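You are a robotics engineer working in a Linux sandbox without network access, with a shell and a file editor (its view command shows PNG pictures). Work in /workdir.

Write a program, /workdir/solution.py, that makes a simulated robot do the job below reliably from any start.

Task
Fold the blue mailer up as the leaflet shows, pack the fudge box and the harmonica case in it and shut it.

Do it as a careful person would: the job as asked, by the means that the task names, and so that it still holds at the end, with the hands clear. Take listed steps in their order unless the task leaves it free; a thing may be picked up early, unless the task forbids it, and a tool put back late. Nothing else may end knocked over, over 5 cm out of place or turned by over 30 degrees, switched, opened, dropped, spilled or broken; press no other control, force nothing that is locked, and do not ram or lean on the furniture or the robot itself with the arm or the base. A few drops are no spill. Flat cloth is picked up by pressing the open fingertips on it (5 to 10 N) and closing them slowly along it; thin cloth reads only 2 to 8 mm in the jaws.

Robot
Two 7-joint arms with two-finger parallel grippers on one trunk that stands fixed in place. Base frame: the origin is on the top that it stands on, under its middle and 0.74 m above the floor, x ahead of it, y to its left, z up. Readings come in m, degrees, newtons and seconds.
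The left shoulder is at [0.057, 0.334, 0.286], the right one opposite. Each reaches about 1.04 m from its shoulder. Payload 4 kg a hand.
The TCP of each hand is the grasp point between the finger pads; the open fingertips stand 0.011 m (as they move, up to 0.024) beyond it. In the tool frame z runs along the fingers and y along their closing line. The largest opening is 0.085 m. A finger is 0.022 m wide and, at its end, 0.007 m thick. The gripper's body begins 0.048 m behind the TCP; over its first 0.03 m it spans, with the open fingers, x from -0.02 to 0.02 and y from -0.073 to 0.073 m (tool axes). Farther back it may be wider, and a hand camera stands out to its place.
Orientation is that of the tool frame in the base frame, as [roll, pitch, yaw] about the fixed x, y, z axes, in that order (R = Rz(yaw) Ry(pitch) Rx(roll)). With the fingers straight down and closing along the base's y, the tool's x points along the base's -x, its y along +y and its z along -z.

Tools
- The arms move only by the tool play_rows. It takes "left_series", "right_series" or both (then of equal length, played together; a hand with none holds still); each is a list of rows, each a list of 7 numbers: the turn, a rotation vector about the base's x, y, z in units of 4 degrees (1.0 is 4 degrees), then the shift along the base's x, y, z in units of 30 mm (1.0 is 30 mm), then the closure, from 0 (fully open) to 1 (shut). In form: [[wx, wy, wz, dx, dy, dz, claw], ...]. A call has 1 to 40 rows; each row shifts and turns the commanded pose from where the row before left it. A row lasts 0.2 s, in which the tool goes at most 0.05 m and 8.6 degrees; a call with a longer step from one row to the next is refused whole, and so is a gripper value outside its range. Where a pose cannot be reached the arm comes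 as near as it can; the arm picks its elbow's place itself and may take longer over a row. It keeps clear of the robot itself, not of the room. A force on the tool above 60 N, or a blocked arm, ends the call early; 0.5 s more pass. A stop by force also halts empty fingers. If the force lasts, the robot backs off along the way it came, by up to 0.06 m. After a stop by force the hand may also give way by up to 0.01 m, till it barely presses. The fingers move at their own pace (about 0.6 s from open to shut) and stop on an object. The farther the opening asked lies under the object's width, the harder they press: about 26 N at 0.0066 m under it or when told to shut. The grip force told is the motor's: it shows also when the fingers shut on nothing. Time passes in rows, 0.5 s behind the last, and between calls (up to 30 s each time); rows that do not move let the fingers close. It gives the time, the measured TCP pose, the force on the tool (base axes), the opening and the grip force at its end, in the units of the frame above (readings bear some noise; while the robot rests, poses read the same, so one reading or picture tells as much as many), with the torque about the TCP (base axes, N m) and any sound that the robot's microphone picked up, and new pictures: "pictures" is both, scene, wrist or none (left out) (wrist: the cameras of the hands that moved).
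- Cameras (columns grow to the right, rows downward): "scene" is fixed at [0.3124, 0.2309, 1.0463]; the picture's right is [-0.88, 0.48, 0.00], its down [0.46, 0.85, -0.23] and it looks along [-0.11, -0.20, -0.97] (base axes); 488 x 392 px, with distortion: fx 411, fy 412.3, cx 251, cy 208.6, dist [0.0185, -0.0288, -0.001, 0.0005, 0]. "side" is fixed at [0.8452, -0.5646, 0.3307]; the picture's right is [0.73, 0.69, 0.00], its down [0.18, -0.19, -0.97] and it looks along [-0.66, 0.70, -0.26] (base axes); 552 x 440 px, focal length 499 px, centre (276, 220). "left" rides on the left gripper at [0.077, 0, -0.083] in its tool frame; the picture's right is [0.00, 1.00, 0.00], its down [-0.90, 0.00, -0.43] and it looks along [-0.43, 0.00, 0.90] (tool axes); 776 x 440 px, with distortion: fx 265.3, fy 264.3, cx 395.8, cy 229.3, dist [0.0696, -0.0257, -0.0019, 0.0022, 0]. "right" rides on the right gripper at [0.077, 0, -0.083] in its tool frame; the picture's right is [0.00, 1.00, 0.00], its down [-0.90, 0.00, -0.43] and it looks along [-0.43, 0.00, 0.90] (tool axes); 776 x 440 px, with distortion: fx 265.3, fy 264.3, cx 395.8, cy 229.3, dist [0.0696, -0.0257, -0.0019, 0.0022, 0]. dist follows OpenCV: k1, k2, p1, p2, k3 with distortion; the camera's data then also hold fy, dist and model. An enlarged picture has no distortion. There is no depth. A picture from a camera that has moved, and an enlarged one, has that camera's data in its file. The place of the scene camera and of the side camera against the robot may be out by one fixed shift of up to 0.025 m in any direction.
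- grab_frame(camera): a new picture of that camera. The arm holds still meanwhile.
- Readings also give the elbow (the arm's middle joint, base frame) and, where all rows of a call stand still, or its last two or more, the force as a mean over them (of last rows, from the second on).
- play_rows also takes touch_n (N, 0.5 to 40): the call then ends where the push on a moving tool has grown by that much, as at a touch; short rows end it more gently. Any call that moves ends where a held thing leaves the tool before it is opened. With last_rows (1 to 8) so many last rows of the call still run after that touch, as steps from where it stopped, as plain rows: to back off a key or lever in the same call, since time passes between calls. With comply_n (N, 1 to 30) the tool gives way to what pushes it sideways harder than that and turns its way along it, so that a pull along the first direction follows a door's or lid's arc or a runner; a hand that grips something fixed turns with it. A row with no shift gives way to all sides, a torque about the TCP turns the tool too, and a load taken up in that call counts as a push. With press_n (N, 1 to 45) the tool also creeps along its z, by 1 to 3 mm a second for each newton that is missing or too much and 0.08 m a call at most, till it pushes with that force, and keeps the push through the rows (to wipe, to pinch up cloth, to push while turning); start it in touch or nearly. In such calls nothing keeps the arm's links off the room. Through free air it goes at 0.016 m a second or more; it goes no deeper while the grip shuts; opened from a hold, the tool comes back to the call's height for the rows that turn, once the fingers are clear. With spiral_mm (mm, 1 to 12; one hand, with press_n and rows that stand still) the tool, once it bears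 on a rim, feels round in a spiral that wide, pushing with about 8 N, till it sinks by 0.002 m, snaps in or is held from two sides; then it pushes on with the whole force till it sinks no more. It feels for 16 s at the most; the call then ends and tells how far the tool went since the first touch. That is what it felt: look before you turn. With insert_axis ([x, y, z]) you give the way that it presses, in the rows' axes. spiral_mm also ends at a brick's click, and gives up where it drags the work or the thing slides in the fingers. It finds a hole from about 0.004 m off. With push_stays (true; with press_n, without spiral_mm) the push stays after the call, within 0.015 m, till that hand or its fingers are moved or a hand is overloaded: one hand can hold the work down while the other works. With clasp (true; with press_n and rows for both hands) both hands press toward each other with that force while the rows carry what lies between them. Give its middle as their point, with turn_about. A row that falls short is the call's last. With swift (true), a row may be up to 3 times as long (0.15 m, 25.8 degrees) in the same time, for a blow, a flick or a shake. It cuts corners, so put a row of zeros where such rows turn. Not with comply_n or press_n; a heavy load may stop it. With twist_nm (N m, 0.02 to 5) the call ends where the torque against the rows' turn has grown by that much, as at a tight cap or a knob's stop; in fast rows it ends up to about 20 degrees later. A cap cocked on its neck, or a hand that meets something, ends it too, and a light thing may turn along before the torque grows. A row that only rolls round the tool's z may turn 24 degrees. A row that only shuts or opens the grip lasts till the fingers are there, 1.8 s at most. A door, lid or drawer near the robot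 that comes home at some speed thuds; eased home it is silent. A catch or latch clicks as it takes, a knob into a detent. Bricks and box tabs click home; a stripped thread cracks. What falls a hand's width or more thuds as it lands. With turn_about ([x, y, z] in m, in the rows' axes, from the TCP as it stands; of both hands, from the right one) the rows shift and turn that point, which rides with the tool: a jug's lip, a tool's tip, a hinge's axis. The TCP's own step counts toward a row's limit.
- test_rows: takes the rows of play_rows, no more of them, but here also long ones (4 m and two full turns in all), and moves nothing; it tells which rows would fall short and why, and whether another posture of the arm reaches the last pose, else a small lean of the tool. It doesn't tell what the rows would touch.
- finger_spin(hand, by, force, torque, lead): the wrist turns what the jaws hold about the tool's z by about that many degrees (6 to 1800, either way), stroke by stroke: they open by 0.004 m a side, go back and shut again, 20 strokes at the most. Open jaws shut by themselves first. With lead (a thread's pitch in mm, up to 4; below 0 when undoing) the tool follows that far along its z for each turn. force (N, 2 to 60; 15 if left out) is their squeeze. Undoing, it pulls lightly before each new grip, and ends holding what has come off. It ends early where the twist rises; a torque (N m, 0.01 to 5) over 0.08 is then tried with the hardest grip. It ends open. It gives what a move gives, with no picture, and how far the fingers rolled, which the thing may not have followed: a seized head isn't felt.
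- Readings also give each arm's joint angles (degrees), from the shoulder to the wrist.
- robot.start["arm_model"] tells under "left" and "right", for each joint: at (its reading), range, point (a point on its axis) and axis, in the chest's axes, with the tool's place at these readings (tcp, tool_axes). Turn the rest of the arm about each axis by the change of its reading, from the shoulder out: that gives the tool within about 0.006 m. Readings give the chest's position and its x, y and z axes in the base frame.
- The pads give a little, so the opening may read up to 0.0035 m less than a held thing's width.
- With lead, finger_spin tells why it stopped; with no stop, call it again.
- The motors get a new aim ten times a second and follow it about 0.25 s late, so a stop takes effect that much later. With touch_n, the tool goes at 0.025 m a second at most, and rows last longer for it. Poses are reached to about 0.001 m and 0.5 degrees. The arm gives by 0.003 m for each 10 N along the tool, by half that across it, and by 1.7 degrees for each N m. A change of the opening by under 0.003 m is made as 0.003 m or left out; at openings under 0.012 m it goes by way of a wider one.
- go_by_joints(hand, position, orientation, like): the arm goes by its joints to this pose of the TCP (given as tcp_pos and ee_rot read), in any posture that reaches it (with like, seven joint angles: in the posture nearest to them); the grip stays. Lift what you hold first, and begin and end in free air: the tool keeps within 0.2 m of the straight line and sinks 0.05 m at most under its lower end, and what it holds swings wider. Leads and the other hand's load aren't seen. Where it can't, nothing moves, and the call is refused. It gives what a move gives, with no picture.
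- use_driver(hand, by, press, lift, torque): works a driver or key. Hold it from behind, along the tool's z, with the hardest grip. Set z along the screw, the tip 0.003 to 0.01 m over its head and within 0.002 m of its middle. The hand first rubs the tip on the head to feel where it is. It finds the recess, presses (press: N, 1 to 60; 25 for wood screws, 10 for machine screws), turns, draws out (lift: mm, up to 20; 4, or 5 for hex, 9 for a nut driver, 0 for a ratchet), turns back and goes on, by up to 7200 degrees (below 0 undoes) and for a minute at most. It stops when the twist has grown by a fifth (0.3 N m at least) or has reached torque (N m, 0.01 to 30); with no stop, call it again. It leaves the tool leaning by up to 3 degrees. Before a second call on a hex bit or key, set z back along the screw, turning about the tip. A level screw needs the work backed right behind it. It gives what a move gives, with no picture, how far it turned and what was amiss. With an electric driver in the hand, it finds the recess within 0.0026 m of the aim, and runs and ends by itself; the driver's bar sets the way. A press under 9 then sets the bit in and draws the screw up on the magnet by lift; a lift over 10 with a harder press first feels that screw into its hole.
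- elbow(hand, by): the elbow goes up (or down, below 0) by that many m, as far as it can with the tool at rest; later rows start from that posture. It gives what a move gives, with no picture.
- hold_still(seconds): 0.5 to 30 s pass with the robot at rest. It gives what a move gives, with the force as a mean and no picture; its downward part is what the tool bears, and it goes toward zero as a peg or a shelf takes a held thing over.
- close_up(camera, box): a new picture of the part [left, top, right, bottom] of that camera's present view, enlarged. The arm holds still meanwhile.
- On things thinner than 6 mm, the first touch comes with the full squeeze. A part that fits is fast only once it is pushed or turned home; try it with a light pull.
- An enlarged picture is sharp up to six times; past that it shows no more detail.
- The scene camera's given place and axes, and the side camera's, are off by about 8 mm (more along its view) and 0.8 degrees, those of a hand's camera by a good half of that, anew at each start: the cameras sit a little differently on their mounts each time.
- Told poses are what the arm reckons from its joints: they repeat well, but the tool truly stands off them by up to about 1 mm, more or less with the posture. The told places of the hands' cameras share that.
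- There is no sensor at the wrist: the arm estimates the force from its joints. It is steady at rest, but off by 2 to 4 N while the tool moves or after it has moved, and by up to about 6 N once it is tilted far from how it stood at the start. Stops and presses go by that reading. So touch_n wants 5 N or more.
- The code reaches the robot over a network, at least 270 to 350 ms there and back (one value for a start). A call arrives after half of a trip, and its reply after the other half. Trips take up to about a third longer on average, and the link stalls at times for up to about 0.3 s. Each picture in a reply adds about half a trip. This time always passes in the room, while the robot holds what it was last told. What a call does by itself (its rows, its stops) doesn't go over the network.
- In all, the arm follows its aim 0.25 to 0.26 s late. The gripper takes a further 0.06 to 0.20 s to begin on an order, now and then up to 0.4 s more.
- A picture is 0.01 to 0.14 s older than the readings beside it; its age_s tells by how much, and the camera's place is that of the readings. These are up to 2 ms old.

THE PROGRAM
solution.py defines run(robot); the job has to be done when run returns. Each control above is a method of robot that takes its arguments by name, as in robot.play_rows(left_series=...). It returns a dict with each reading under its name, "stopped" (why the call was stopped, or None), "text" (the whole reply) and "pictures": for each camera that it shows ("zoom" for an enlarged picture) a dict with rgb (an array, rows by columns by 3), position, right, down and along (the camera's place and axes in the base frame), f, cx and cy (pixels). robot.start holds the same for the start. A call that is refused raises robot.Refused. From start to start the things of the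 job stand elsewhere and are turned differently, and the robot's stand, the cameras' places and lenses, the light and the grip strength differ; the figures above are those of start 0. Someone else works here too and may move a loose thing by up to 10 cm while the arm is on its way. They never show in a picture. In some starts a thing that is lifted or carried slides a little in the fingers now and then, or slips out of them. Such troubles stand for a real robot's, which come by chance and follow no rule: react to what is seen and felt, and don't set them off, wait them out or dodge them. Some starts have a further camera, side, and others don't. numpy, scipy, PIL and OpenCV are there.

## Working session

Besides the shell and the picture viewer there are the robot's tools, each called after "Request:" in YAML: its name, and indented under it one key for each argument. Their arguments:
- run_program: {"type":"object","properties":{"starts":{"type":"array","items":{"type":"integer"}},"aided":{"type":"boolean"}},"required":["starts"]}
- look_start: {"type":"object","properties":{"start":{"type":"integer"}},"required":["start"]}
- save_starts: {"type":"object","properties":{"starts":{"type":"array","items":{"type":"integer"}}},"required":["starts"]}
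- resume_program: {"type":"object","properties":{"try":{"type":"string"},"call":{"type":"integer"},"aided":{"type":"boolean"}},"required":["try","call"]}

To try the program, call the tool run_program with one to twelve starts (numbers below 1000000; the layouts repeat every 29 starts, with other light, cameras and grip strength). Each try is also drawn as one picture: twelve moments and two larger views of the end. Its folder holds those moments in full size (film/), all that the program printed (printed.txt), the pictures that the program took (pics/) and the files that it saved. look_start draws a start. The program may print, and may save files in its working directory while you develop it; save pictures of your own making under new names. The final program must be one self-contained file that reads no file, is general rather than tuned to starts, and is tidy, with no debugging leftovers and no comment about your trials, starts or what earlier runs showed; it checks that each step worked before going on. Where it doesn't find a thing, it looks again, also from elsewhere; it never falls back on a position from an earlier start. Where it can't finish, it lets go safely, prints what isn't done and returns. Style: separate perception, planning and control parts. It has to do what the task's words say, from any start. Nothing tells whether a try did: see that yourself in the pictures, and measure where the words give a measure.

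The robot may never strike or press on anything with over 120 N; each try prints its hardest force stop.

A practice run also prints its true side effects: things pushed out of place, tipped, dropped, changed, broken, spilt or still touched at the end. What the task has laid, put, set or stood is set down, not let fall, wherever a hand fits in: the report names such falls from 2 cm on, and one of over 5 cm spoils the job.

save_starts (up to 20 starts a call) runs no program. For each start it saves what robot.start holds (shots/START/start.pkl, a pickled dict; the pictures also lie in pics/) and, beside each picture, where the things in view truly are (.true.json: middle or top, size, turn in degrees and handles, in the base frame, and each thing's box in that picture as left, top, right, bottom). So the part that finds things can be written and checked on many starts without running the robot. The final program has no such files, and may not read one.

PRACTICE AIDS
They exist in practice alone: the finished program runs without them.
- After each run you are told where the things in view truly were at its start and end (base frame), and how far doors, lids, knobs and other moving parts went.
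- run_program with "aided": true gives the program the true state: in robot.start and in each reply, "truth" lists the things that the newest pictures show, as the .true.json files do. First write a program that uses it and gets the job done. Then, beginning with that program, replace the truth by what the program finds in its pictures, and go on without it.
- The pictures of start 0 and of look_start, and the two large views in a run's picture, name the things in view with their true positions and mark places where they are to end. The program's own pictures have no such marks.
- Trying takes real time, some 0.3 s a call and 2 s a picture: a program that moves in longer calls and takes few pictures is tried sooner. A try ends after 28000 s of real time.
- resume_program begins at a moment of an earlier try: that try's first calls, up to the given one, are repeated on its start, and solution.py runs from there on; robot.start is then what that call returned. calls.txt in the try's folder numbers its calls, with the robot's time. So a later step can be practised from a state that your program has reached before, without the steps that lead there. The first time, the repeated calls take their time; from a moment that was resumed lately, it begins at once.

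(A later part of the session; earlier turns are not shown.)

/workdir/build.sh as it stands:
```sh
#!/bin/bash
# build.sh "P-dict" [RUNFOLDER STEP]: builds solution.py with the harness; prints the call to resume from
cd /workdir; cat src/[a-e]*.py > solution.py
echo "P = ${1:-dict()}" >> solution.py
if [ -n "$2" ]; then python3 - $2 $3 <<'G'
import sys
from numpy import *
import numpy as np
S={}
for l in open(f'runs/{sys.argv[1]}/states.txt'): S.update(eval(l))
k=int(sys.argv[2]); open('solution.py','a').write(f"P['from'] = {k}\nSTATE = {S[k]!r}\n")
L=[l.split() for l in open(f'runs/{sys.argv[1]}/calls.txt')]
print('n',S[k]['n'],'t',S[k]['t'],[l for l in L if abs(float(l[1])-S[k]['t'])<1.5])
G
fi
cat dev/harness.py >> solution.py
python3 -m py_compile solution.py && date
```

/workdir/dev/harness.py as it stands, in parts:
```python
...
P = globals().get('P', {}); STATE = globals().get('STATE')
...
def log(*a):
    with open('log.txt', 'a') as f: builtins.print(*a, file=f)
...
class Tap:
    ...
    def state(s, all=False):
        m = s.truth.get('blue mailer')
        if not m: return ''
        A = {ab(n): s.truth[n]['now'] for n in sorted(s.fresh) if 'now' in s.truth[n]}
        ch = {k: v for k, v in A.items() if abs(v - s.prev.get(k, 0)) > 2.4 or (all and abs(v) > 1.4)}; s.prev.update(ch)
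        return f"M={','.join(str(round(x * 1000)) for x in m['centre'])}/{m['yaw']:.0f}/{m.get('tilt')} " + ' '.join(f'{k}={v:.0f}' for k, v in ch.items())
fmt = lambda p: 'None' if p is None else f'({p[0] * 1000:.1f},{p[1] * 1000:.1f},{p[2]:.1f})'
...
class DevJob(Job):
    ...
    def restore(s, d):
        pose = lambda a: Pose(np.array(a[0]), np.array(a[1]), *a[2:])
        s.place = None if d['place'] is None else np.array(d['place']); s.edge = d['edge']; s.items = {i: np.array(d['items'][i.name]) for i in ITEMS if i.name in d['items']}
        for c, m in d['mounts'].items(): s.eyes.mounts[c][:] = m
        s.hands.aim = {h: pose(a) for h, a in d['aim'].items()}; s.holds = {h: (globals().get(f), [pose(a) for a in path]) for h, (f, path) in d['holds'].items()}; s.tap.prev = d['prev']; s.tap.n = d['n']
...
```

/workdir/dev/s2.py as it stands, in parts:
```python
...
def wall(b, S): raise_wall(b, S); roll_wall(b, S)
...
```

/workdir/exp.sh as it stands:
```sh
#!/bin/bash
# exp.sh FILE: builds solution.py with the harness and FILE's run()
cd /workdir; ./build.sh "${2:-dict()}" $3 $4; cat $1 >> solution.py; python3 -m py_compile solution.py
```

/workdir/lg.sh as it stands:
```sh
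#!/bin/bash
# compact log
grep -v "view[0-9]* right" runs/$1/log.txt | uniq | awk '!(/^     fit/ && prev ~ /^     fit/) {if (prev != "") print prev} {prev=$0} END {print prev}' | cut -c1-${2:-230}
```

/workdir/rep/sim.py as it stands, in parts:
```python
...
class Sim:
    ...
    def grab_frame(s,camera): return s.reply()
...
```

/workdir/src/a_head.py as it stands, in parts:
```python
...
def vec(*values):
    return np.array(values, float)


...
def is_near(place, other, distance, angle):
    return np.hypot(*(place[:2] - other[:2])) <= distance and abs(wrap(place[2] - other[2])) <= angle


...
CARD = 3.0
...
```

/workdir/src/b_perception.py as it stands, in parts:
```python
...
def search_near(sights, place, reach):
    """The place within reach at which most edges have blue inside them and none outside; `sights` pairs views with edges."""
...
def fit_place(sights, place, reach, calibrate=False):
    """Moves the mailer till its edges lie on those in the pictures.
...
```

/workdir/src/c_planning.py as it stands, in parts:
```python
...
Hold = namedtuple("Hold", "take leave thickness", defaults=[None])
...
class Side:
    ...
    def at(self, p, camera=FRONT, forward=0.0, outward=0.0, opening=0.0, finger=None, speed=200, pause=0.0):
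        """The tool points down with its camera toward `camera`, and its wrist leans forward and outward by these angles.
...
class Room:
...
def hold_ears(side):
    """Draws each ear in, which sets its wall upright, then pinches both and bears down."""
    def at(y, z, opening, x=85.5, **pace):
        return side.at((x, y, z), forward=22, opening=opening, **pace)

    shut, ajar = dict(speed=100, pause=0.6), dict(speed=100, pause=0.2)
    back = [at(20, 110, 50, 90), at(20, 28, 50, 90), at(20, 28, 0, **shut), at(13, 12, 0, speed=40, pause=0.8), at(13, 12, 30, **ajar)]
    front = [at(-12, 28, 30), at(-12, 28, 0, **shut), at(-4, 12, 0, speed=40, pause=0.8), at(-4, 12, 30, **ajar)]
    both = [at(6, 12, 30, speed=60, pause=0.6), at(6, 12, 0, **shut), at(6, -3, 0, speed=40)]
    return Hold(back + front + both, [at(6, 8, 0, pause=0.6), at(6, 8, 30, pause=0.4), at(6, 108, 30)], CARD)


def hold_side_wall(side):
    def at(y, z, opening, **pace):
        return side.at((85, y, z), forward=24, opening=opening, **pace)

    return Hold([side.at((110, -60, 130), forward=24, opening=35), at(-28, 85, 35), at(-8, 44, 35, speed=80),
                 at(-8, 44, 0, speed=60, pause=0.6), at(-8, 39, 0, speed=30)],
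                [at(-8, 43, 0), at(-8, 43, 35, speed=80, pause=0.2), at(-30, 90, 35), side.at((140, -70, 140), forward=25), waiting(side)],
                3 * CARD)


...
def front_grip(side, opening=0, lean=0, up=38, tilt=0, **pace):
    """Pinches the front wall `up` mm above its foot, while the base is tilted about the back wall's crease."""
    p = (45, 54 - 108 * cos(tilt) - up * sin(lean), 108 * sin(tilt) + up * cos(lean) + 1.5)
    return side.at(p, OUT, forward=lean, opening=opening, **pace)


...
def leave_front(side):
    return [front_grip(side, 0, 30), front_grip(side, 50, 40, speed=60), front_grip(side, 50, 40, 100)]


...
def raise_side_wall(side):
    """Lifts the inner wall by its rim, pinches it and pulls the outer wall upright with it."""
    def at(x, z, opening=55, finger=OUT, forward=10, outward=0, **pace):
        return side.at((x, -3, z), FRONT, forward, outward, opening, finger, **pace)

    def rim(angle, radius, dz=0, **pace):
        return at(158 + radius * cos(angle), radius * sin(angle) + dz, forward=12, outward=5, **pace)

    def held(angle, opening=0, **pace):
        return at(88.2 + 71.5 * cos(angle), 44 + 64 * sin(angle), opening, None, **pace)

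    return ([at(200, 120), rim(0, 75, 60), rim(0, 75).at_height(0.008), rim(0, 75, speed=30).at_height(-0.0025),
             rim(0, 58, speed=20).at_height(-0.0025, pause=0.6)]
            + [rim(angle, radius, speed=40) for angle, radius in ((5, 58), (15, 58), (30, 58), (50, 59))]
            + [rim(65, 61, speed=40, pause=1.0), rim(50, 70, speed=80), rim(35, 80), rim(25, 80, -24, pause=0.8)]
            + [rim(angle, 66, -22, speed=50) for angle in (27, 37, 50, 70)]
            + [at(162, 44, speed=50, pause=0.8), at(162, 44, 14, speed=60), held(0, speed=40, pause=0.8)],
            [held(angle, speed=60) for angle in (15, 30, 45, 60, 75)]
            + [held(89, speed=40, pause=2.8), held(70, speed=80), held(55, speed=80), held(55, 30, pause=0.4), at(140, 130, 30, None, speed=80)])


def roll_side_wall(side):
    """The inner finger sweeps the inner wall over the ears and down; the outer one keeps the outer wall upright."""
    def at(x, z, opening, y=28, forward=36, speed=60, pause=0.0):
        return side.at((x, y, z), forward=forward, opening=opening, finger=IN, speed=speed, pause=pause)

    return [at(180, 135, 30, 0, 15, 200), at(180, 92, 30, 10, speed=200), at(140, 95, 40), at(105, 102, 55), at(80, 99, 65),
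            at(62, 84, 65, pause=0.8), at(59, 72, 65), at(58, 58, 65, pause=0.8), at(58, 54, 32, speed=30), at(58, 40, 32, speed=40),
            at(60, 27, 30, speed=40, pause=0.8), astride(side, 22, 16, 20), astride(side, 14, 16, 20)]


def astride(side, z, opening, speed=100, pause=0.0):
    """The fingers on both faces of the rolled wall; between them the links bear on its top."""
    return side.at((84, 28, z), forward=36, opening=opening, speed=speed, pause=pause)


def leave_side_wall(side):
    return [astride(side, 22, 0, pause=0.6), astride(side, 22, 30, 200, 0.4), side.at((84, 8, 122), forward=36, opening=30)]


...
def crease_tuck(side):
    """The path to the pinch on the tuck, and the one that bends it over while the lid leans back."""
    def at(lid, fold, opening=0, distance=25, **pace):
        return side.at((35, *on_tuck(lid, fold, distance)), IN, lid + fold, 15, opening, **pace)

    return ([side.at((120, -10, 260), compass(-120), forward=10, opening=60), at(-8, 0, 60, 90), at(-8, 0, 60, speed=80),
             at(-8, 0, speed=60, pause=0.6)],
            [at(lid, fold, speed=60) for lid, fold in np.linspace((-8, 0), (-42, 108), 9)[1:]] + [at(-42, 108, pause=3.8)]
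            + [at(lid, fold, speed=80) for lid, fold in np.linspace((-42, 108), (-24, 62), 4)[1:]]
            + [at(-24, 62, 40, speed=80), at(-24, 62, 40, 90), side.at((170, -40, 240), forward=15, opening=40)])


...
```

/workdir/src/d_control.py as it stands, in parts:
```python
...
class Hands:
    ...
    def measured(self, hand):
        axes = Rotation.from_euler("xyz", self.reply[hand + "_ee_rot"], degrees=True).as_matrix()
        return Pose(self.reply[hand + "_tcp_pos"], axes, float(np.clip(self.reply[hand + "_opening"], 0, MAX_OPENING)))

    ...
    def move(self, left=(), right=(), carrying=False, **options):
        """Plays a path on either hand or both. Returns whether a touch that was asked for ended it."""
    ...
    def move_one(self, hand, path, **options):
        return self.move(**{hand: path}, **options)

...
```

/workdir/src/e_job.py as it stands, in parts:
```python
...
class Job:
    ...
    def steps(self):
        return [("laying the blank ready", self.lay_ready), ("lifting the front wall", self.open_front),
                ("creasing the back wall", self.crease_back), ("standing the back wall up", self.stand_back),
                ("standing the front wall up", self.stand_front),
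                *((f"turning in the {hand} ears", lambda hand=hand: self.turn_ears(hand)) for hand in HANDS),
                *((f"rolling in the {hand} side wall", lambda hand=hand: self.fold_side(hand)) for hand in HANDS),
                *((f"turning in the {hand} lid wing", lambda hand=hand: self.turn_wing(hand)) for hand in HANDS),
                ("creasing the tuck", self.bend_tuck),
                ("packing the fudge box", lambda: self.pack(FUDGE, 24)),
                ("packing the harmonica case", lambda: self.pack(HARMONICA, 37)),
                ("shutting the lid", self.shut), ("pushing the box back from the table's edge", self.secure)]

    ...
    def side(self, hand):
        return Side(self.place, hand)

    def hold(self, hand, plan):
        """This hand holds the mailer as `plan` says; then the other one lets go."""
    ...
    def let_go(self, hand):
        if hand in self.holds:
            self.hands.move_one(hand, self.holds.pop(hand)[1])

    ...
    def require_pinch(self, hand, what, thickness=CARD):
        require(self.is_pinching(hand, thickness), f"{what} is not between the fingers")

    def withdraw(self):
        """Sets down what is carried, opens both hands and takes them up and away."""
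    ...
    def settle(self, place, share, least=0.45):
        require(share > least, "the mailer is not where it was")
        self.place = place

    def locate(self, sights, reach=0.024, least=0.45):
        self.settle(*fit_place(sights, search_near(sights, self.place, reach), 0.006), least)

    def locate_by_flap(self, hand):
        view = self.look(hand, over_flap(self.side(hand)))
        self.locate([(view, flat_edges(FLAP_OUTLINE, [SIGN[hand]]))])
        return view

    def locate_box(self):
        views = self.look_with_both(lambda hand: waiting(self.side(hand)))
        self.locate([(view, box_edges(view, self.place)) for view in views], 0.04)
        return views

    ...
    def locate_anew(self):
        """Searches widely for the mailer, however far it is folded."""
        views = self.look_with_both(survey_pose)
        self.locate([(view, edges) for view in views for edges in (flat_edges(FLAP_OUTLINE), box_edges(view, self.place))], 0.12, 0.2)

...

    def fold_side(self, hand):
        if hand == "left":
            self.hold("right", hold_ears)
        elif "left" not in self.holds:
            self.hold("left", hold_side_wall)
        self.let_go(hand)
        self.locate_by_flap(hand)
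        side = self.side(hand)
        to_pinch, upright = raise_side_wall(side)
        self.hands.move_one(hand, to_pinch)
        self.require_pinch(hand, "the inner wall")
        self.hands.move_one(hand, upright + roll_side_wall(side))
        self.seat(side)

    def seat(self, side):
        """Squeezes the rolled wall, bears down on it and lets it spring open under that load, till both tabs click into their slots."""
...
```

```bash
cd /workdir && ./lg.sh 055_start83 170 | grep -v "^  #.*view" | head -70; echo; ./lg.sh 055_start68 190 | sed -n '/== 6/,$p' | head -50
```

```text
== 0 laying the blank ready #0 t=0
     fit (210.3,-49.3,81.6) share 0.89 err(0.3,-0.3,-0.4)
     fudge (205.2,-409.1,46.0) err(-0.8,0.9,0.0) v3:0.27(206.6,-410.5,46.0) v4:0.37(205.2,-409.1,46.0) v5:0.07 v6:0.34(205.2,-409.1,46.0)
     harmo (80.0,221.2,40.0) err(0.0,2.2,0.0) v3:0.31(82.6,218.0,41.0) v4:0.28(83.8,215.1,40.0) v5:0.32(80.0,221.2,40.0) v6:0.02
     edge 0.37365804878909237 mounts {'left': [-0.8, -5.4, 9.1, 6.6, 1.4, 2.6], 'right': [-2.6, 5.2, 18.7, -5.9, -0.4, 0.0]} q [[31, -3, -9, 120, -1, 63, 49], [38, -3, -3
  #12 t=50 LR l[1,1,-1]w0.0 r[0,0,1]w85.1 M=210,-49,2/82/0 
  #13 t=51 L l[-1,2,10]w0.0 r[1,0,1]w85.1 M=210,-49,2/82/0 
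   #14 MOVED blue mailer [0.21, -0.049, 0.002]/82 -> [0.285, 0.008, 0.002]/87/0
  #14 t=58 L l[1,0,-1]w85.1 r[0,0,1]w85.1 M=285,8,2/87/0 
     fit (284.2,7.6,86.7) share 0.92 err(-0.8,-0.4,-0.3)
   #19 test_rows: every row is in reach
  #20 t=72 R l[2,-2,1]w85.1 r[0,0,1]w72.5 M=285,8,2/87/0 
     fudge (205.3,-410.6,46.0) err(-0.7,-0.6,0.0) v9:0.37(205.3,-410.6,46.0)
  #22 t=74 R l[1,-2,0]w85.1 r[0,2,1]w72.5 M=285,8,2/87/0 
  #23 t=76 R l[2,-2,0]w85.1 r[-1,2,1]w72.5 M=285,8,2/87/0 
  #24 t=78 R l[2,-2,0]w85.1 r[-1,2,-1]w49.9 M=285,8,2/87/0 
  #25 t=82 R l[1,-2,1]w85.1 r[0,1,0]w49.9 M=285,8,2/87/0 
  #26 t=83 R l[2,-2,0]w85.1 r[0,1,0]w49.9 M=285,8,2/87/0 
  #27 t=86 R l[2,-2,0]w85.1 r[0,-1,0]w72.5 M=285,8,2/87/0 
     fit (284.1,7.5,86.7) share 0.93 err(-0.9,-0.5,-0.3)
   #33 test_rows: right hand would fall short: row 30, 31, 32, 33, 34, 35, 36, 37, 38, 39, 40 (row 30: the arm would meet the robot's body; short by 0.023 m and 5.0 degre
   #34 test_rows: right hand would fall short: row 30, 31, 32, 33, 34, 35, 36, 37, 38, 39, 40 (row 30: the arm would meet the robot's body; short by 0.018 m and 4.0 degre
   #35 test_rows: right hand would fall short: row 40 (row 40: the arm would meet the other arm; short by 0.021 m and 0.0 degrees; no clear posture reaches the last pose 
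PRINT Trouble in laying the blank ready: the harmonica case cannot be reached
     fit (284.2,7.2,86.7) share 0.38 err(-0.8,-0.8,-0.3)
     fit (284.1,9.6,86.7) share 0.85 err(-0.9,1.6,-0.3)
     fudge (263.8,-318.1,4.0) err(-2.2,1.9,0.0) v16:0.33(265.7,-316.9,4.0) v17:0.47(263.8,-318.1,4.0) v18:-0.00 v19:0.35(265.0,-320.0,4.0)
     harmo (81.4,219.5,40.0) err(1.4,0.5,0.0) v16:0.30(82.8,219.4,40.0) v17:0.28(81.9,217.3,39.0) v18:0.32(81.4,219.5,40.0) v19:0.02
     edge 0.37389008598423884 mounts {'left': [-1.1, -0.9, 8.5, -1.4, -0.8, 4.3], 'right': [-4.5, 1.1, 17.9, 2.6, -5.0, -4.2]} q [[41, -3, -1, 121, 0, 63, 49], [29, -3, -
   #56 test_rows: right hand would fall short: row 24, 25, 26, 27, 28, 29, 30, 31, 32, 33, 34, 35, 36, 37, 38, 39, 40 (row 24: the arm would meet the other arm; short by 
   #57 test_rows: right hand would fall short: row 28, 29, 30, 31, 32, 33, 34, 35, 36, 37, 38, 39, 40 (row 28: the arm would meet the robot's body; short by 0.011 m and 0
   #58 test_rows: right hand would fall short: row 30, 31, 32, 33, 34, 35, 36, 37, 38, 39, 40 (row 30: the arm would meet the robot's body; short by 0.014 m and 3.0 degre
   #59 test_rows: every row is in reach
  #60 t=164 R l[1,-2,-1]w85.1 r[1,1,1]w58.0 M=285,8,2/87/0 
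     harmo (79.3,218.9,39.0) err(-0.7,-0.1,-1.0) v20:0.50(79.3,218.9,39.0)
  #62 t=167 R l[1,-2,-1]w85.1 r[0,2,2]w58.0 M=285,8,2/87/0 
  #63 t=169 R l[1,-2,-1]w85.1 r[0,1,1]w58.0 M=285,8,2/87/0 
  #64 t=171 R l[1,-2,-1]w85.1 r[1,1,0]w36.1 M=285,8,2/87/0 
  #65 t=176 R l[1,-2,-1]w85.1 r[0,0,-1]w36.1 M=285,8,2/87/0 
  #66 t=177 R l[1,-2,-1]w85.1 r[1,0,0]w36.1 M=285,8,2/87/0 
  #67 t=182 R l[1,-2,-1]w85.1 r[0,1,0]w58.0 M=285,8,2/87/0 
     fit (284.1,9.3,86.7) share 0.94 err(-0.9,1.3,-0.3)
     fit (284.4,10.1,86.8) share 0.85 err(-0.6,2.1,-0.2)
  #82 t=218 R l[-1,-1,0]w85.1 r[0,-4,25]w85.6 M=285,8,2/87/0 
     fit (285.4,10.1,86.7) share 0.96 err(0.4,2.1,-0.3)
== 1 lifting the front wall #83 t=218
  #85 t=237 L l[1,-1,0]w0.0 r[-1,-3,26]w85.6 M=284,8,2/87/0 FW=64
     bare the front wall: blue 0.00 seen 0.64
== 2 creasing the back wall #87 t=240
  #88 t=247 L l[-1,-1,3]w3.2 r[0,-2,25]w85.6 M=284,9,2/87/0 FW=80
  #89 t=248 R l[-1,-1,3]w2.8 r[0,1,1]w84.9 M=286,8,2/87/0 
   #90 MOVED blue mailer [0.286, 0.008, 0.002]/87 -> [0.273, 0.008, 0.002]/90/0
  #90 t=250 LR l[2,-1,4]w2.8 r[1,1,2]w0.0 M=273,8,2/90/0 
  #91 t=252 R l[2,-1,3]w2.8 r[0,-3,27]w0.0 M=273,9,2/90/0 
   #92 MOVED blue mailer [0.273, 0.009, 0.002]/90 -> [0.21, 0.009, 0.055]/90/98
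   #93 MOVED blue mailer [0.21, 0.009, 0.055]/90 -> [0.25, 0.01, 0.046]/90/54
  #93 t=262 L l[3,2,3]w3.2 r[0,-3,28]w0.0 M=250,10,46/90/54 BW=53 FW=37
  #94 t=267 R l[-1,0,0]w2.8 r[0,1,1]w0.0 M=247,8,45/90/53 
   #95 MOVED blue mailer [0.247, 0.008, 0.045]/90 -> [0.271, 0.008, 0.002]/90/0
  #95 t=271 L l[-1,-1,6]w2.8 r[0,2,1]w0.0 M=271,8,2/90/0 BW=46 FW=79
  #96 t=275 R l[-1,0,6]w2.8 r[-1,-1,33]w0.0 M=271,8,2/90/0 
  #97 t=278 L l[1,-2,-2]w49.9 r[-1,-1,33]w0.0 M=271,8,2/90/0 FW=27
     fit (270.5,10.6,89.9) share 1.00 err(-0.5,2.6,-0.1)
     bare the lid: blue 0.00 seen 1.00
== 3 standing the back wall up #99 t=280
  #102 t=306 L l[1,0,0]w0.0 r[-1,-1,33]w0.0 M=271,8,2/90/0 BW=83 LBE=-7
     fit (272.0,10.3,90.2) share 1.00 err(1.0,2.3,0.2)
     bare the back wall: blue 0.00 seen 1.00
== 4 standing the front wall up #104 t=309
  #105 t=312 R l[1,-1,0]w85.1 r[0,0,0]w85.1 M=271,8,2/90/0 

== 6 turning in the right ears #104 t=328
  #105 t=334 L l[-3,3,34]w63.2 r[-5,-1,26]w63.2 M=270,11,2/90/0 
  #107 t=338 R l[0,7,34]w64.0 r[-3,0,0]w85.2 M=270,11,2/90/0 
     fit (270.1,10.6,89.9) share 1.00 err(0.1,-0.4,-0.1)
  #114 t=379 R l[0,5,34]w63.6 r[-3,1,0]w0.0 M=271,10,2/90/0 FW=76 LBE=88 LFE=83
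     fit (270.1,9.9,90.0) share 1.00 err(-0.9,-0.1,0.0)
     bare the front ear: blue 0.00 seen 1.00
     bare the back ear: blue 0.00 seen 1.00
== 7 rolling in the left side wall #116 t=381
  #118 t=397 R l[-2,6,33]w63.6 r[2,-5,22]w3.2 M=265,9,2/88/0 FW=90 LBE=86 LFE=88
  #120 t=401 L l[-1,-1,0]w85.2 r[-3,-5,24]w2.8 M=265,10,2/87/0 BW=92 FW=92
  #122 view33 left M=265,10,2/87/0 
     fit (265.5,9.9,86.8) share 1.00 err(0.5,-0.1,-0.2)
  #124 t=421 L l[-1,0,-1]w2.8 r[-3,-4,24]w2.8 M=265,10,2/87/0 RIW=77 ROW=3 RWT=10
  #127 t=441 L l[-2,-7,32]w21.2 r[-3,-4,25]w3.2 M=265,10,2/88/0 BW=70 RBE=90 RFE=90 RIW=121 RLW=5 ROW=90 RWT=44
  #128 t=443 L l[0,2,21]w10.0 r[-3,-4,25]w3.2 M=265,10,2/88/0 RIW=125 RWT=53
  #129 t=446 L l[-1,-8,31]w27.6 r[-2,-3,23]w3.2 M=265,10,2/88/0 RIW=115 RWT=45
  #130 t=448 L l[1,-6,17]w25.2 r[-3,-2,25]w3.2 M=265,11,2/88/0 RIW=118
  #131 t=451 L l[-3,-6,37]w27.6 r[-2,-2,24]w3.2 M=265,11,2/88/0 RIW=114
  #132 t=453 L l[-1,-8,14]w28.0 r[-3,-2,23]w3.2 M=265,11,2/87/0 
  #133 t=456 L l[-1,-4,45]w27.6 r[-3,-2,24]w3.2 M=265,12,2/87/0 
  #134 t=458 L l[-1,-7,17]w27.6 r[-3,-2,25]w3.2 M=265,12,2/87/0 
  #135 t=461 L l[0,-5,47]w27.2 r[-3,-1,23]w3.2 M=265,12,2/87/0 
  #136 t=463 L l[1,-8,17]w27.6 r[-3,-1,22]w3.2 M=265,12,2/87/0 
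  #137 t=466 L l[-2,-2,48]w27.2 r[-2,-1,23]w3.2 M=265,12,2/87/0 
  #138 t=468 L l[1,-6,17]w27.2 r[-3,-1,25]w3.2 M=265,12,2/87/0 
  #139 t=471 L l[-1,-3,51]w27.6 r[-3,-1,24]w3.2 M=265,12,1/87/0 
PRINT Trouble in rolling in the left side wall: the tabs have not clicked
  #140 t=476 L l[0,1,-3]w52.8 r[-3,-1,24]w3.2 M=265,12,2/87/0 RIW=72
  #142 t=482 R l[0,-2,-3]w84.8 r[-3,0,-1]w28.0 M=266,12,2/87/0 FW=84 LFE=83
  #145 view34 left M=266,12,2/87/0 RBE=84 RFE=82 ROW=51 RWT=26
     fit (262.9,10.7,87.9) share 0.33 err(-3.1,-1.3,0.9)
  #148 t=505 R l[0,-2,-2]w84.8 r[-3,-2,22]w3.2 M=270,11,2/88/0 BW=86 LBE=90 LFE=90
  #150 view36 left M=270,11,2/88/0 
     fit (254.9,-13.3,78.9) share 0.00 err(-15.1,-24.3,-9.1)
PRINT Trouble in rolling in the left side wall: the mailer is not where it was
  #153 t=518 R l[-1,1,-2]w84.8 r[-4,0,-2]w28.0 M=270,10,2/88/0 BW=83 LFE=84
  #156 view37 left M=270,10,2/88/0 
     fit (267.8,9.4,88.7) share 0.33 err(-2.2,-0.6,0.7)
  #159 t=541 R l[-1,1,-2]w84.8 r[-4,-1,22]w3.2 M=274,9,2/89/0 BW=90 FW=88 LFE=90 ROW=48
  #161 view39 left M=274,9,2/89/0 
     fit (263.8,-14.6,79.7) share 0.00 err(-10.2,-23.6,-9.3)
PRINT Trouble in rolling in the left side wall: the mailer is not where it was
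  #164 t=554 R l[-1,0,-2]w84.8 r[-2,1,-1]w28.0 M=274,8,2/89/0 BW=83 FW=84 LFE=83
PRINT Not done: rolling in the left side wall, rolling in the right side wall, turning in the left lid wing, turning in the right lid wing, creasing the tuck, packing the fudge box, packing 
== end #165 t=556 M=274,8,2/89/0 BW=83 LBE=88 LFE=83 RBE=86 RFE=82 RIW=71 RLW=5 ROW=48 RWT=26 {'fudge box': [0.267, -0.32, 0.011], 'harmonica case': [0.254, 0.377, 0.011]}
```

```bash
cd /workdir && cat > dev/ears.py <<'E'
def run(robot):
    job = DevJob(robot); job.restore(STATE); H = job.hands; tap = job.tap
    job.let_go('right')
    log('place', fmt(job.place), tap.state(True))
    take = hold_ears(job.side('right')).take
    for k, p in enumerate(take):
        H.move(right=[p]); log('   wp', k, tap.state(True))
        if k in (0, 1, 2, 3, 4, 6, 7, 9, 10):
            pics = robot.grab_frame(camera='right')['pictures']['right']; cv2.imwrite(f'w{k:02d}.png', np.asarray(pics['rgb'])[..., ::-1])
E
./exp.sh dev/ears.py "dict(live=1,moves=1)" 055_start68 7
```

```text
n 116 t 381.0 [['115', '381.0', 's', 'play_rows'], ['116', '381.3', 's', 'grab_frame']]
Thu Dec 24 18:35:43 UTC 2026
```

Request:
resume_program:
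  try: "055_start68"
  call: 116
  aided: true

```text
start 68: the program ran to its end; ended at 410 s after 21 calls; force stops 0; side effects: gift box is still touched; gift box left front ear is still touched; gift box left back ear is still touched; gift box right side is still touched; gift box left side is still touched; picture: runs/056_start68/film.png
truly, at the start (base frame, m): blue mailer middle [0.257, 0.104, 0.002], turned 83.0 degrees; fudge box middle [0.096, -0.209, 0.011], turned 55.0 degrees; blue mailer inside top [0.253, 0.104, 0.003], turned 83.0 degrees; harmonica case middle [0.18, 0.355, 0.011], turned 180.0 degrees; blue mailer left front ear middle [0.328, -0.015, 0.002], turned to -0.0 degrees (shut 90.0, open 0.0); blue mailer front wall middle [0.342, 0.093, 0.002], turned to 0.0 degrees (shut 90.0, open 0.0); blue mailer left outer wall middle [0.242, -0.017, 0.002], turned to -0.0 degrees (shut 90.0, open 0.0); blue mailer left wall top middle [0.237, -0.052, 0.002], turned to 0.0 degrees (shut 90.0, open 0.0); blue mailer right front ear middle [0.355, 0.201, 0.002], turned to -0.0 degrees (shut 90.0, open 0.0); blue mailer left inner wall middle [0.233, -0.087, 0.002], turned to 0.0 degrees (shut 90.0, open 0.0); blue mailer right inner wall middle [0.281, 0.294, 0.002], turned to 0.0 degrees (shut 90.0, open 0.0); blue mailer left back ear middle [0.159, 0.006, 0.002], turned to 0.0 degrees (shut 90.0, open 0.0); blue mailer back wall middle [0.171, 0.114, 0.002], turned to -0.0 degrees (shut 90.0, open 0.0); blue mailer right outer wall middle [0.272, 0.224, 0.002], turned to -0.0 degrees (shut 90.0, open 0.0); blue mailer right wall top middle [0.276, 0.259, 0.002], turned to 0.0 degrees (shut 90.0, open 0.0); blue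 mailer right back ear middle [0.186, 0.222, 0.002], turned to 0.0 degrees (shut 90.0, open 0.0)
truly, at the end (base frame, m): blue mailer middle [0.271, 0.01, 0.002], turned 90.0 degrees; fudge box middle [0.267, -0.32, 0.011], turned 4.0 degrees; blue mailer inside top [0.267, 0.01, 0.003], turned 90.0 degrees; harmonica case middle [0.254, 0.377, 0.011], turned -168.0 degrees; blue mailer right outer wall middle [0.271, 0.131, 0.001], turned to -0.1 degrees (shut 90.0, open 0.0); blue mailer right back ear middle [0.241, 0.096, 0.032], turned to 85.8 degrees (shut 90.0, open 0.0); blue mailer left front ear middle [0.302, -0.076, 0.033], turned to 89.2 degrees (shut 90.0, open 0.0); blue mailer left back ear middle [0.242, -0.076, 0.032], turned to 89.2 degrees (shut 90.0, open 0.0); blue mailer right front ear middle [0.301, 0.098, 0.033], turned to 81.7 degrees (shut 90.0, open 0.0); blue mailer left outer wall middle [0.272, -0.111, 0.002], turned to 0.0 degrees (shut 90.0, open 0.0); blue mailer right wall top middle [0.27, 0.166, 0.001], turned to 0.9 degrees (shut 90.0, open 0.0); blue mailer left wall top middle [0.272, -0.147, 0.002], turned to 0.4 degrees (shut 90.0, open 0.0); blue mailer right inner wall middle [0.27, 0.202, 0.002], turned to 0.0 degrees (shut 90.0, open 0.0); blue mailer front wall middle [0.325, 0.01, 0.034], turned to 89.7 degrees (shut 90.0, open 0.0); blue mailer back wall middle [0.218, 0.009, 0.034], turned to 91.5 degrees (shut 90.0, open 0.0); blue mailer left lid wing middle [0.22, -0.092, 0.119], turned to -0.3 degrees (shut 90.0, open 0.0)
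truly, parts that move: blue mailer left front ear turns from 90 (shut) to 0 (open) degrees: -0 at the start, -18.3 to 120 on the way, 89.2 at the end; blue mailer front wall turns from 90 (shut) to 0 (open) degrees: 0 at the start, -6.7 to 143.7 on the way, 89.7 at the end; blue mailer left outer wall turns from 90 (shut) to 0 (open) degrees: -0 at the start, -0 to 0.6 on the way, 0 at the end; blue mailer left wall top turns from 90 (shut) to 0 (open) degrees: 0 at the start, -0.5 to 0.4 on the way, 0.4 at the end; blue mailer right front ear turns from 90 (shut) to 0 (open) degrees: -0 at the start, -18.3 to 112.8 on the way, 81.7 at the end; blue mailer left inner wall turns from 90 (shut) to 0 (open) degrees: 0 at the start, 0 to 0.6 on the way, 0.4 at the end; blue mailer right inner wall turns from 90 (shut) to 0 (open) degrees: 0 at the start, 0 to 0.1 on the way, 0 at the end; blue mailer left back ear turns from 90 (shut) to 0 (open) degrees: 0 at the start, -21.8 to 133.7 on the way, 89.2 at the end
```

```bash
cd /workdir && cat runs/056_start68/log.txt | cut -c1-200; ls runs/056_start68; python3 - <<'E'
import cv2,glob,numpy as np
f=sorted(glob.glob('/workdir/runs/056_start68/w*.png'))
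ims=[cv2.imread(x)[40:440,188:588] for x in f][:8]
cv2.imwrite('/workdir/v/a.png',np.vstack([np.hstack(ims[:4]),np.hstack(ims[4:8])]))
E
```

```text
place (270.1,9.9,90.0) M=271,10,2/90/0 BW=75 FW=76 LBE=88 RBE=86 RFE=82
  #117 t=384 R l[0,5,33]w63.6 r[-2,2,0]w50.4 M=271,10,2/90/0 
   wp 0 M=271,10,2/90/0 BW=75 FW=76 LBE=88 LFE=83 RBE=86 RFE=82
  #118 t=387 R l[0,5,33]w63.6 r[-2,1,0]w50.4 M=271,10,2/90/0 
   wp 1 M=271,10,2/90/0 BW=75 LBE=88 LFE=83 RBE=86 RFE=82
  #119 t=389 R l[0,5,33]w63.6 r[-2,2,-2]w3.2 M=271,10,2/90/0 
   wp 2 M=271,10,2/90/0 BW=75 FW=76 LBE=89 LFE=83 RBE=86 RFE=82
  #120 t=392 R l[0,4,33]w63.6 r[-2,2,12]w2.8 M=271,10,2/90/0 BW=89
   wp 3 M=271,10,2/90/0 BW=89 LBE=90 LFE=83 RBE=86 RFE=82
  #121 t=395 R l[0,5,33]w63.6 r[-2,0,-1]w30.0 M=271,10,2/90/0 BW=83
   wp 4 M=271,10,2/90/0 BW=83 FW=76 LBE=88 LFE=83 RBE=86 RFE=82
  #122 t=396 R l[0,4,33]w63.6 r[-2,1,-1]w30.0 M=271,10,2/90/0 
   wp 5 M=271,10,2/90/0 FW=76 LBE=88 LFE=83 RBE=86 RFE=82
  #123 t=398 R l[0,4,33]w63.2 r[-3,3,-1]w3.2 M=271,10,2/90/0 LFE=89
   wp 6 M=271,10,2/90/0 FW=76 LBE=88 LFE=89 RBE=86 RFE=82
  #124 t=401 R l[0,4,33]w63.2 r[-1,1,13]w2.8 M=271,10,2/90/0 FW=88
   wp 7 M=271,10,2/90/0 BW=84 FW=88 LBE=88 LFE=90 RBE=86 RFE=82
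  #125 t=404 R l[0,4,33]w63.2 r[-3,2,-1]w30.0 M=271,10,2/90/0 FW=84 LBE=85 LFE=83
   wp 8 M=271,10,2/90/0 BW=83 FW=84 LBE=85 LFE=83 RBE=86 RFE=82
  #126 t=405 R l[0,4,33]w63.2 r[-2,1,0]w30.0 M=271,10,2/90/0 
   wp 9 M=271,10,2/90/0 BW=83 FW=84 LBE=85 LFE=83 RBE=86 RFE=82
  #127 t=408 R l[0,4,33]w63.2 r[-2,3,-1]w3.2 M=271,10,2/90/0 LBE=89 LFE=89
   wp 10 M=271,10,2/90/0 BW=83 FW=83 LBE=89 LFE=89 RBE=86 RFE=82
  #128 t=410 R l[0,4,33]w63.2 r[-3,0,18]w3.2 M=271,10,2/90/0 BW=92 FW=90
   wp 11 M=271,10,2/90/0 BW=92 FW=90 LBE=89 LFE=89 RBE=86 RFE=82
calls.txt
film
film.png
log.txt
pics
printed.txt
solution.py
w00.png
w01.png
w02.png
w03.png
w04.png
w06.png
w07.png
w09.png
w10.png
```

View /workdir/v/a.png

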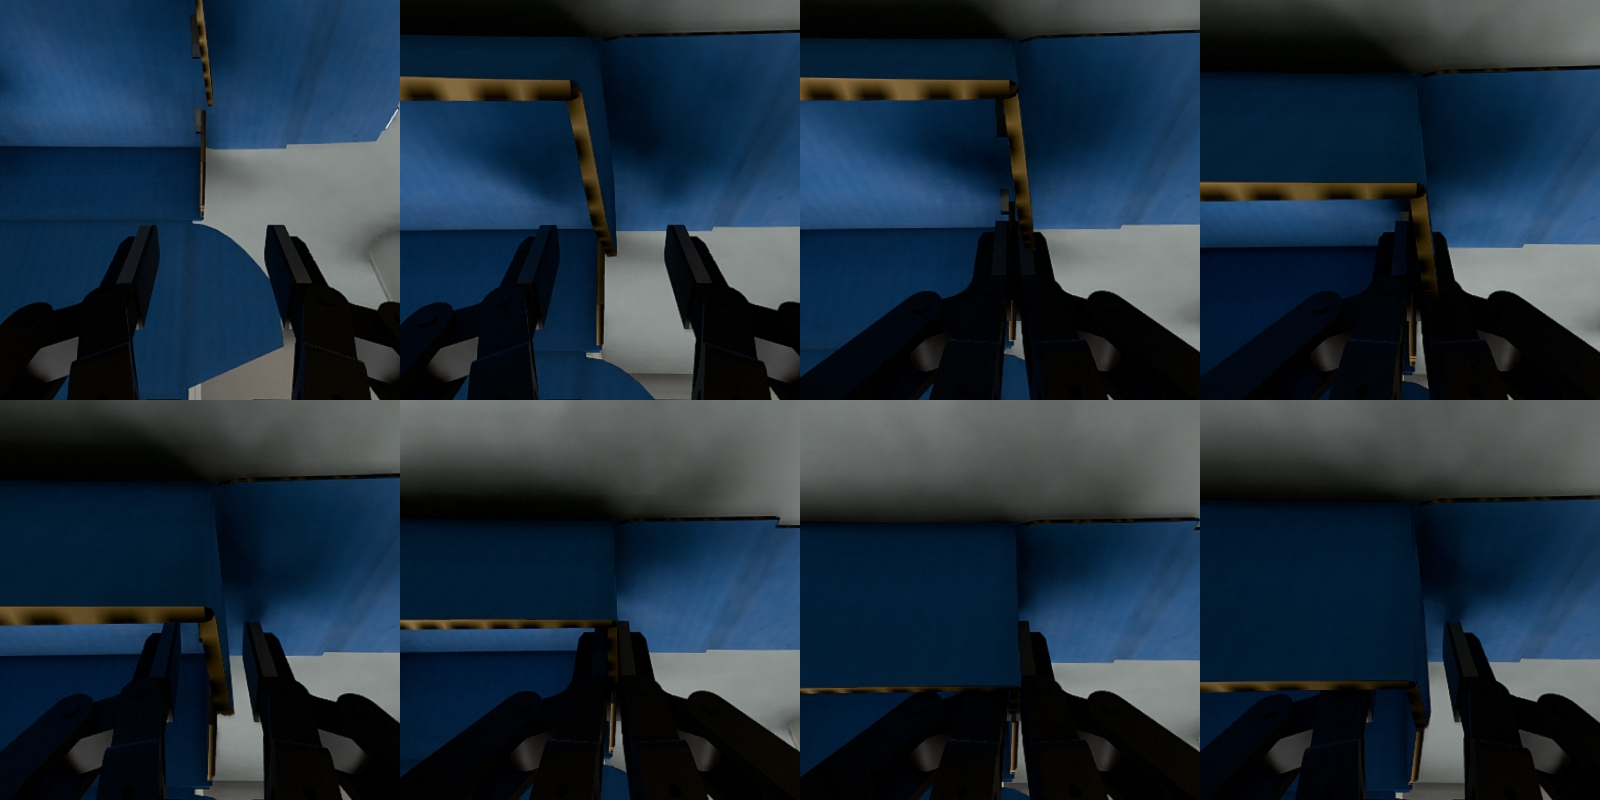

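```bash
cd /workdir && python3 - <<'E'
def sub(f, pairs):
    s=open(f).read()
    for a,b in pairs:
        assert s.count(a)==1,(a,s.count(a))
        s=s.replace(a,b)
    open(f,'w').write(s)
sub('src/c_planning.py',[
("""    shut, ajar = dict(speed=100, pause=0.6), dict(speed=100, pause=0.2)
    back = [at(20, 110, 50, 90), at(20, 28, 50, 90), at(20, 28, 0, **shut), at(13, 12, 0, speed=40, pause=0.8), at(13, 12, 30, **ajar)]
    front = [at(-12, 28, 30), at(-12, 28, 0, **shut), at(-4, 12, 0, speed=40, pause=0.8), at(-4, 12, 30, **ajar)]
    both = [at(6, 12, 30, speed=60, pause=0.6), at(6, 12, 0, **shut), at(6, -3, 0, speed=40)]
    return Hold(back + front + both, [at(6, 8, 0, pause=0.6), at(6, 8, 30, pause=0.4), at(6, 108, 30)], CARD)""",
"""    grip = dict(speed=100, pause=0.8)
    back = [at(20, 110, 50, 90), at(20, 28, 50, 90), at(20, 28, 0, **grip), at(13, 12, 0, speed=40, pause=0.8), at(13, 12, 30, **grip)]
    front = [at(-12, 28, 30), at(-12, 28, 0, **grip), at(-4, 12, 0, speed=40, pause=0.8), at(-4, 12, 30, **grip)]
    both = [at(6, 12, 30, speed=60, pause=0.6), at(6, 12, 0, **grip), at(6, -3, 0, speed=40)]
    return Hold(back + front + both, [at(6, 8, 0, pause=0.6), at(6, 8, 30, **grip), at(6, 108, 30)], CARD)"""),
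("at(-8, 43, 35, speed=80, pause=0.2)","at(-8, 43, 35, speed=80, pause=0.6)"),
("front_grip(side, 50, 40, speed=60), front_grip(side, 50, 40, 100)","front_grip(side, 50, 40, speed=60, pause=0.2), front_grip(side, 50, 40, 100)"),
("held(55, 30, pause=0.4)","held(55, 30, pause=0.8)"),
("astride(side, 22, 30, 200, 0.4)","astride(side, 22, 30, 200, 0.8)"),
("at(58, 54, 32, speed=30), at(58, 40","at(58, 54, 32, speed=30, pause=0.4), at(58, 40"),
("[at(-24, 62, 40, speed=80), at(-24","[at(-24, 62, 40, speed=80, pause=0.6), at(-24"),
])
sub('src/e_job.py',[
("""                *((f"rolling in the {hand} side wall", lambda hand=hand: self.fold_side(hand)) for hand in HANDS),
""","""                *((f"{name} the {hand} side wall", lambda hand=hand, step=step: step(hand))
                  for hand in HANDS for name, step in (("raising", self.raise_side), ("rolling in", self.roll_side))),
"""),
("""        self.settle(*fit_place(sights, search_near(sights, self.place, reach), 0.006), least)
""","""        rough = search_near(sights, self.place, reach)
        place, share = fit_place(sights, rough, 0.006)
        self.settle(place, share if is_near(place, rough, 0.02, 8) else 0, least)
"""),
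("for view in views], 0.04)","for view in views], 0.04, 0.3)"),
("""    def fold_side(self, hand):
        if hand == "left":
            self.hold("right", hold_ears)
        elif "left" not in self.holds:
            self.hold("left", hold_side_wall)
        self.let_go(hand)
        self.locate_by_flap(hand)
        side = self.side(hand)
        to_pinch, upright = raise_side_wall(side)
        self.hands.move_one(hand, to_pinch)
        self.require_pinch(hand, "the inner wall")
        self.hands.move_one(hand, upright + roll_side_wall(side))
        self.seat(side)
""","""    def hold_opposite(self, hand):
        \"\"\"The other hand keeps the front and back wall upright while this one works on its side wall.\"\"\"
        if hand == "left":
            if not self.holds:
                self.locate_by_flap("right")
            self.hold("right", hold_ears)
        elif "left" not in self.holds:
            self.locate_box()
            self.hold("left", hold_side_wall)

    def raise_side(self, hand):
        self.hold_opposite(hand)
        self.locate_by_flap(hand)
        to_pinch, upright = raise_side_wall(self.side(hand))
        self.hands.move_one(hand, to_pinch)
        self.require_pinch(hand, "the inner wall")
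        self.hands.move_one(hand, upright)

    def roll_side(self, hand):
        self.hold_opposite(hand)
        side = self.side(hand)
        self.hands.move_one(hand, roll_side_wall(side))
        self.seat(side)
"""),
])
E
cat > dev/retry.py <<'E'
def run(robot):
    job = DevJob(robot); job.restore(STATE); job.tap.n = P['n']
    job.hands.aim = {h: job.hands.measured(h) for h in HANDS}; job.place = vec(*P['place'])
    job.withdraw(); job.locate_anew()
    P['from'] = P['start']
    try: job.run()
    except Exception:
        import traceback; log(traceback.format_exc())
    log('== end', job.tap.state(True))
E
./exp.sh dev/retry.py "dict(live=1,moves=1,n=131,start=8,to=10,tries=2,place=(.2655,.0099,86.8))" 055_start68 7
```

```text
n 116 t 381.0 [['115', '381.0', 's', 'play_rows'], ['116', '381.3', 's', 'grab_frame']]
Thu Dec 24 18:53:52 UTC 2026
```

```bash
cd /workdir && python3 - <<'E'
s=open('src/e_job.py').read()
a="""            self.hold("left", hold_side_wall)

    def raise_side"""
assert s.count(a)==1
s=s.replace(a,"""            self.hold("left", hold_side_wall)
        self.let_go(hand)

    def raise_side""")
open('src/e_job.py','w').write(s)
E
./exp.sh dev/retry.py "dict(live=1,moves=1,n=131,start=8,to=10,tries=2,place=(.2655,.0099,86.8))" 055_start68 7
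```

```text
n 116 t 381.0 [['115', '381.0', 's', 'play_rows'], ['116', '381.3', 's', 'grab_frame']]
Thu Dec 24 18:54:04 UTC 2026
```

Request:
resume_program:
  try: "055_start68"
  call: 139
  aided: true

```text
start 68: the program ran to its end; ended at 601 s after 30 calls; force stops 2, the hardest at 65 N; side effects: none; picture: runs/057_start68/film.png
truly, at the start (base frame, m): blue mailer middle [0.257, 0.104, 0.002], turned 83.0 degrees; fudge box middle [0.096, -0.209, 0.011], turned 55.0 degrees; blue mailer inside top [0.253, 0.104, 0.003], turned 83.0 degrees; harmonica case middle [0.18, 0.355, 0.011], turned 180.0 degrees; blue mailer left front ear middle [0.328, -0.015, 0.002], turned to -0.0 degrees (shut 90.0, open 0.0); blue mailer front wall middle [0.342, 0.093, 0.002], turned to 0.0 degrees (shut 90.0, open 0.0); blue mailer left outer wall middle [0.242, -0.017, 0.002], turned to -0.0 degrees (shut 90.0, open 0.0); blue mailer left wall top middle [0.237, -0.052, 0.002], turned to 0.0 degrees (shut 90.0, open 0.0); blue mailer right front ear middle [0.355, 0.201, 0.002], turned to -0.0 degrees (shut 90.0, open 0.0); blue mailer left inner wall middle [0.233, -0.087, 0.002], turned to 0.0 degrees (shut 90.0, open 0.0); blue mailer right inner wall middle [0.281, 0.294, 0.002], turned to 0.0 degrees (shut 90.0, open 0.0); blue mailer left back ear middle [0.159, 0.006, 0.002], turned to 0.0 degrees (shut 90.0, open 0.0); blue mailer back wall middle [0.171, 0.114, 0.002], turned to -0.0 degrees (shut 90.0, open 0.0); blue mailer right outer wall middle [0.272, 0.224, 0.002], turned to -0.0 degrees (shut 90.0, open 0.0); blue mailer right wall top middle [0.276, 0.259, 0.002], turned to 0.0 degrees (shut 90.0, open 0.0); blue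 mailer right back ear middle [0.186, 0.222, 0.002], turned to 0.0 degrees (shut 90.0, open 0.0)
truly, at the end (base frame, m): blue mailer middle [0.271, 0.009, 0.002], turned 84.0 degrees; fudge box middle [0.267, -0.32, 0.011], turned 4.0 degrees; blue mailer inside top [0.267, 0.01, 0.003], turned 84.0 degrees; harmonica case middle [0.254, 0.377, 0.011], turned -168.0 degrees; blue mailer tuck flap middle [0.194, 0.017, 0.199], turned to 0.9 degrees (shut 90.0, open 0.0); blue mailer right lid wing middle [0.216, 0.117, 0.118], turned to 4.9 degrees (shut 90.0, open 0.0); blue mailer left lid wing middle [0.193, -0.084, 0.118], turned to -0.2 degrees (shut 90.0, open 0.0); blue mailer lid middle [0.203, 0.016, 0.118], turned to -0.2 degrees (shut 90.0, open 0.0); blue mailer right inner wall middle [0.282, 0.113, 0.076], turned to 71.6 degrees (shut 90.0, open 0.0); blue mailer right back ear middle [0.246, 0.099, 0.035], turned to 85.8 degrees (shut 90.0, open 0.0); blue mailer right front ear middle [0.314, 0.094, 0.035], turned to 81.9 degrees (shut 90.0, open 0.0); blue mailer left front ear middle [0.296, -0.081, 0.035], turned to 83.4 degrees (shut 90.0, open 0.0); blue mailer right outer wall middle [0.282, 0.118, 0.027], turned to 51.1 degrees (shut 90.0, open 0.0); blue mailer left back ear middle [0.229, -0.072, 0.035], turned to 88.1 degrees (shut 90.0, open 0.0); blue mailer back wall middle [0.214, 0.015, 0.034], turned to 83.2 degrees (shut 90.0, open 0.0); blue mailer front wall middle [0.328, 0.003, 0.034], turned to 83.7 degrees (shut 90.0, open 0.0)
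truly, parts that move: blue mailer left front ear turns from 90 (shut) to 0 (open) degrees: -0 at the start, -0 to 90.6 on the way, 83.4 at the end; blue mailer front wall turns from 90 (shut) to 0 (open) degrees: 0 at the start, 0 to 92.5 on the way, 83.7 at the end; blue mailer left outer wall turns from 90 (shut) to 0 (open) degrees: -0 at the start, -0 to 0.8 on the way, 0 at the end; blue mailer left wall top turns from 90 (shut) to 0 (open) degrees: 0 at the start, 0 to 0.6 on the way, 0.5 at the end; blue mailer right front ear turns from 90 (shut) to 0 (open) degrees: -0 at the start, -0 to 133.5 on the way, 81.9 at the end; blue mailer left inner wall turns from 90 (shut) to 0 (open) degrees: 0 at the start, 0 to 0.4 on the way, 0.3 at the end; blue mailer right inner wall turns from 90 (shut) to 0 (open) degrees: 0 at the start, 0 to 124.8 on the way, 71.6 at the end; blue mailer left back ear turns from 90 (shut) to 0 (open) degrees: 0 at the start, 0 to 90.4 on the way, 88.1 at the end
```

```bash
cd /workdir && ./lg.sh 057_start68 260; python3 dev/vw.py 057_start68 3 1.0 1
```

```text
  #132 t=481 L l[0,0,-4]w53.2 r[-3,2,0]w3.2 M=270,15,2/84/0 BW=68 FW=91 RIW=72 RLW=5
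  #134 t=487 R l[0,0,-1]w85.2 r[-3,0,-2]w28.0 M=270,14,2/84/0 FW=84
  #137 view1 left M=270,14,2/84/0 ROW=51 RWT=26
     fit (270.6,12.6,83.8) share 0.32 err(0.6,-1.4,-0.2)
== 8 rolling in the left side wall #138 t=490
     fit (269.3,13.9,84.2) share 1.00 err(-0.7,-0.1,0.2)
  #142 t=517 R l[0,0,-1]w85.2 r[-4,-4,50]w2.8 M=269,12,2/82/0 BW=78 LFE=90
   #144 play_rows: stopped in row 5 (left hand): the force on the tool passed its limit at 65 N (the readings are from after the stop); the commanded pose is now the measured one
  #144 t=528 L l[-2,2,5]w54.4 r[0,-1,4]w2.8 M=269,11,2/82/0 RBE=120 RFE=88 RIW=97 ROW=84 RWT=13
PRINT Trouble in rolling in the left side wall: stopped in row 5 (left hand): the force on the tool passed its limit at 65 N (the readings are from after the stop)
  #145 t=542 L l[0,0,-3]w80.0 r[-3,1,2]w2.8 M=267,12,2/84/0 RIW=72
  #147 t=549 R l[0,1,-2]w85.2 r[-3,2,-1]w28.0 M=267,9,2/83/0 LFE=83
  #150 view4 left M=267,9,2/83/0 RBE=86 RFE=82 ROW=51 RWT=26
     fit (266.7,9.1,83.3) share 0.96 err(-0.3,0.1,0.3)
  #155 t=578 R l[0,1,-2]w85.2 r[-4,-1,26]w3.2 M=270,9,2/84/0 BW=89 FW=87 LFE=90
   #157 play_rows: stopped in row 3 (left hand): the force on the tool passed its limit at 62 N (the readings are from after the stop); the commanded pose is now the measured one
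  #157 t=588 L l[2,4,8]w44.4 r[-4,-2,4]w2.8 M=271,8,2/84/0 RBE=88 RFE=131 RIW=103 ROW=78 RWT=13
PRINT Trouble in rolling in the left side wall: stopped in row 3 (left hand): the force on the tool passed its limit at 62 N (the readings are from after the stop)
  #158 t=593 L l[0,0,-4]w70.0 r[-5,0,1]w2.8 M=271,9,2/84/0 FW=92 RIW=72
  #160 t=599 R l[0,0,-1]w85.2 r[-3,0,-2]w28.0 M=271,9,2/84/0 BW=83 FW=84 LFE=83
PRINT Not done: rolling in the left side wall, raising the right side wall, rolling in the right side wall.
== end M=271,9,2/84/0 BW=83 LBE=88 LFE=83 RBE=86 RFE=82 RIW=72 RLW=5 ROW=51 RWT=24
```

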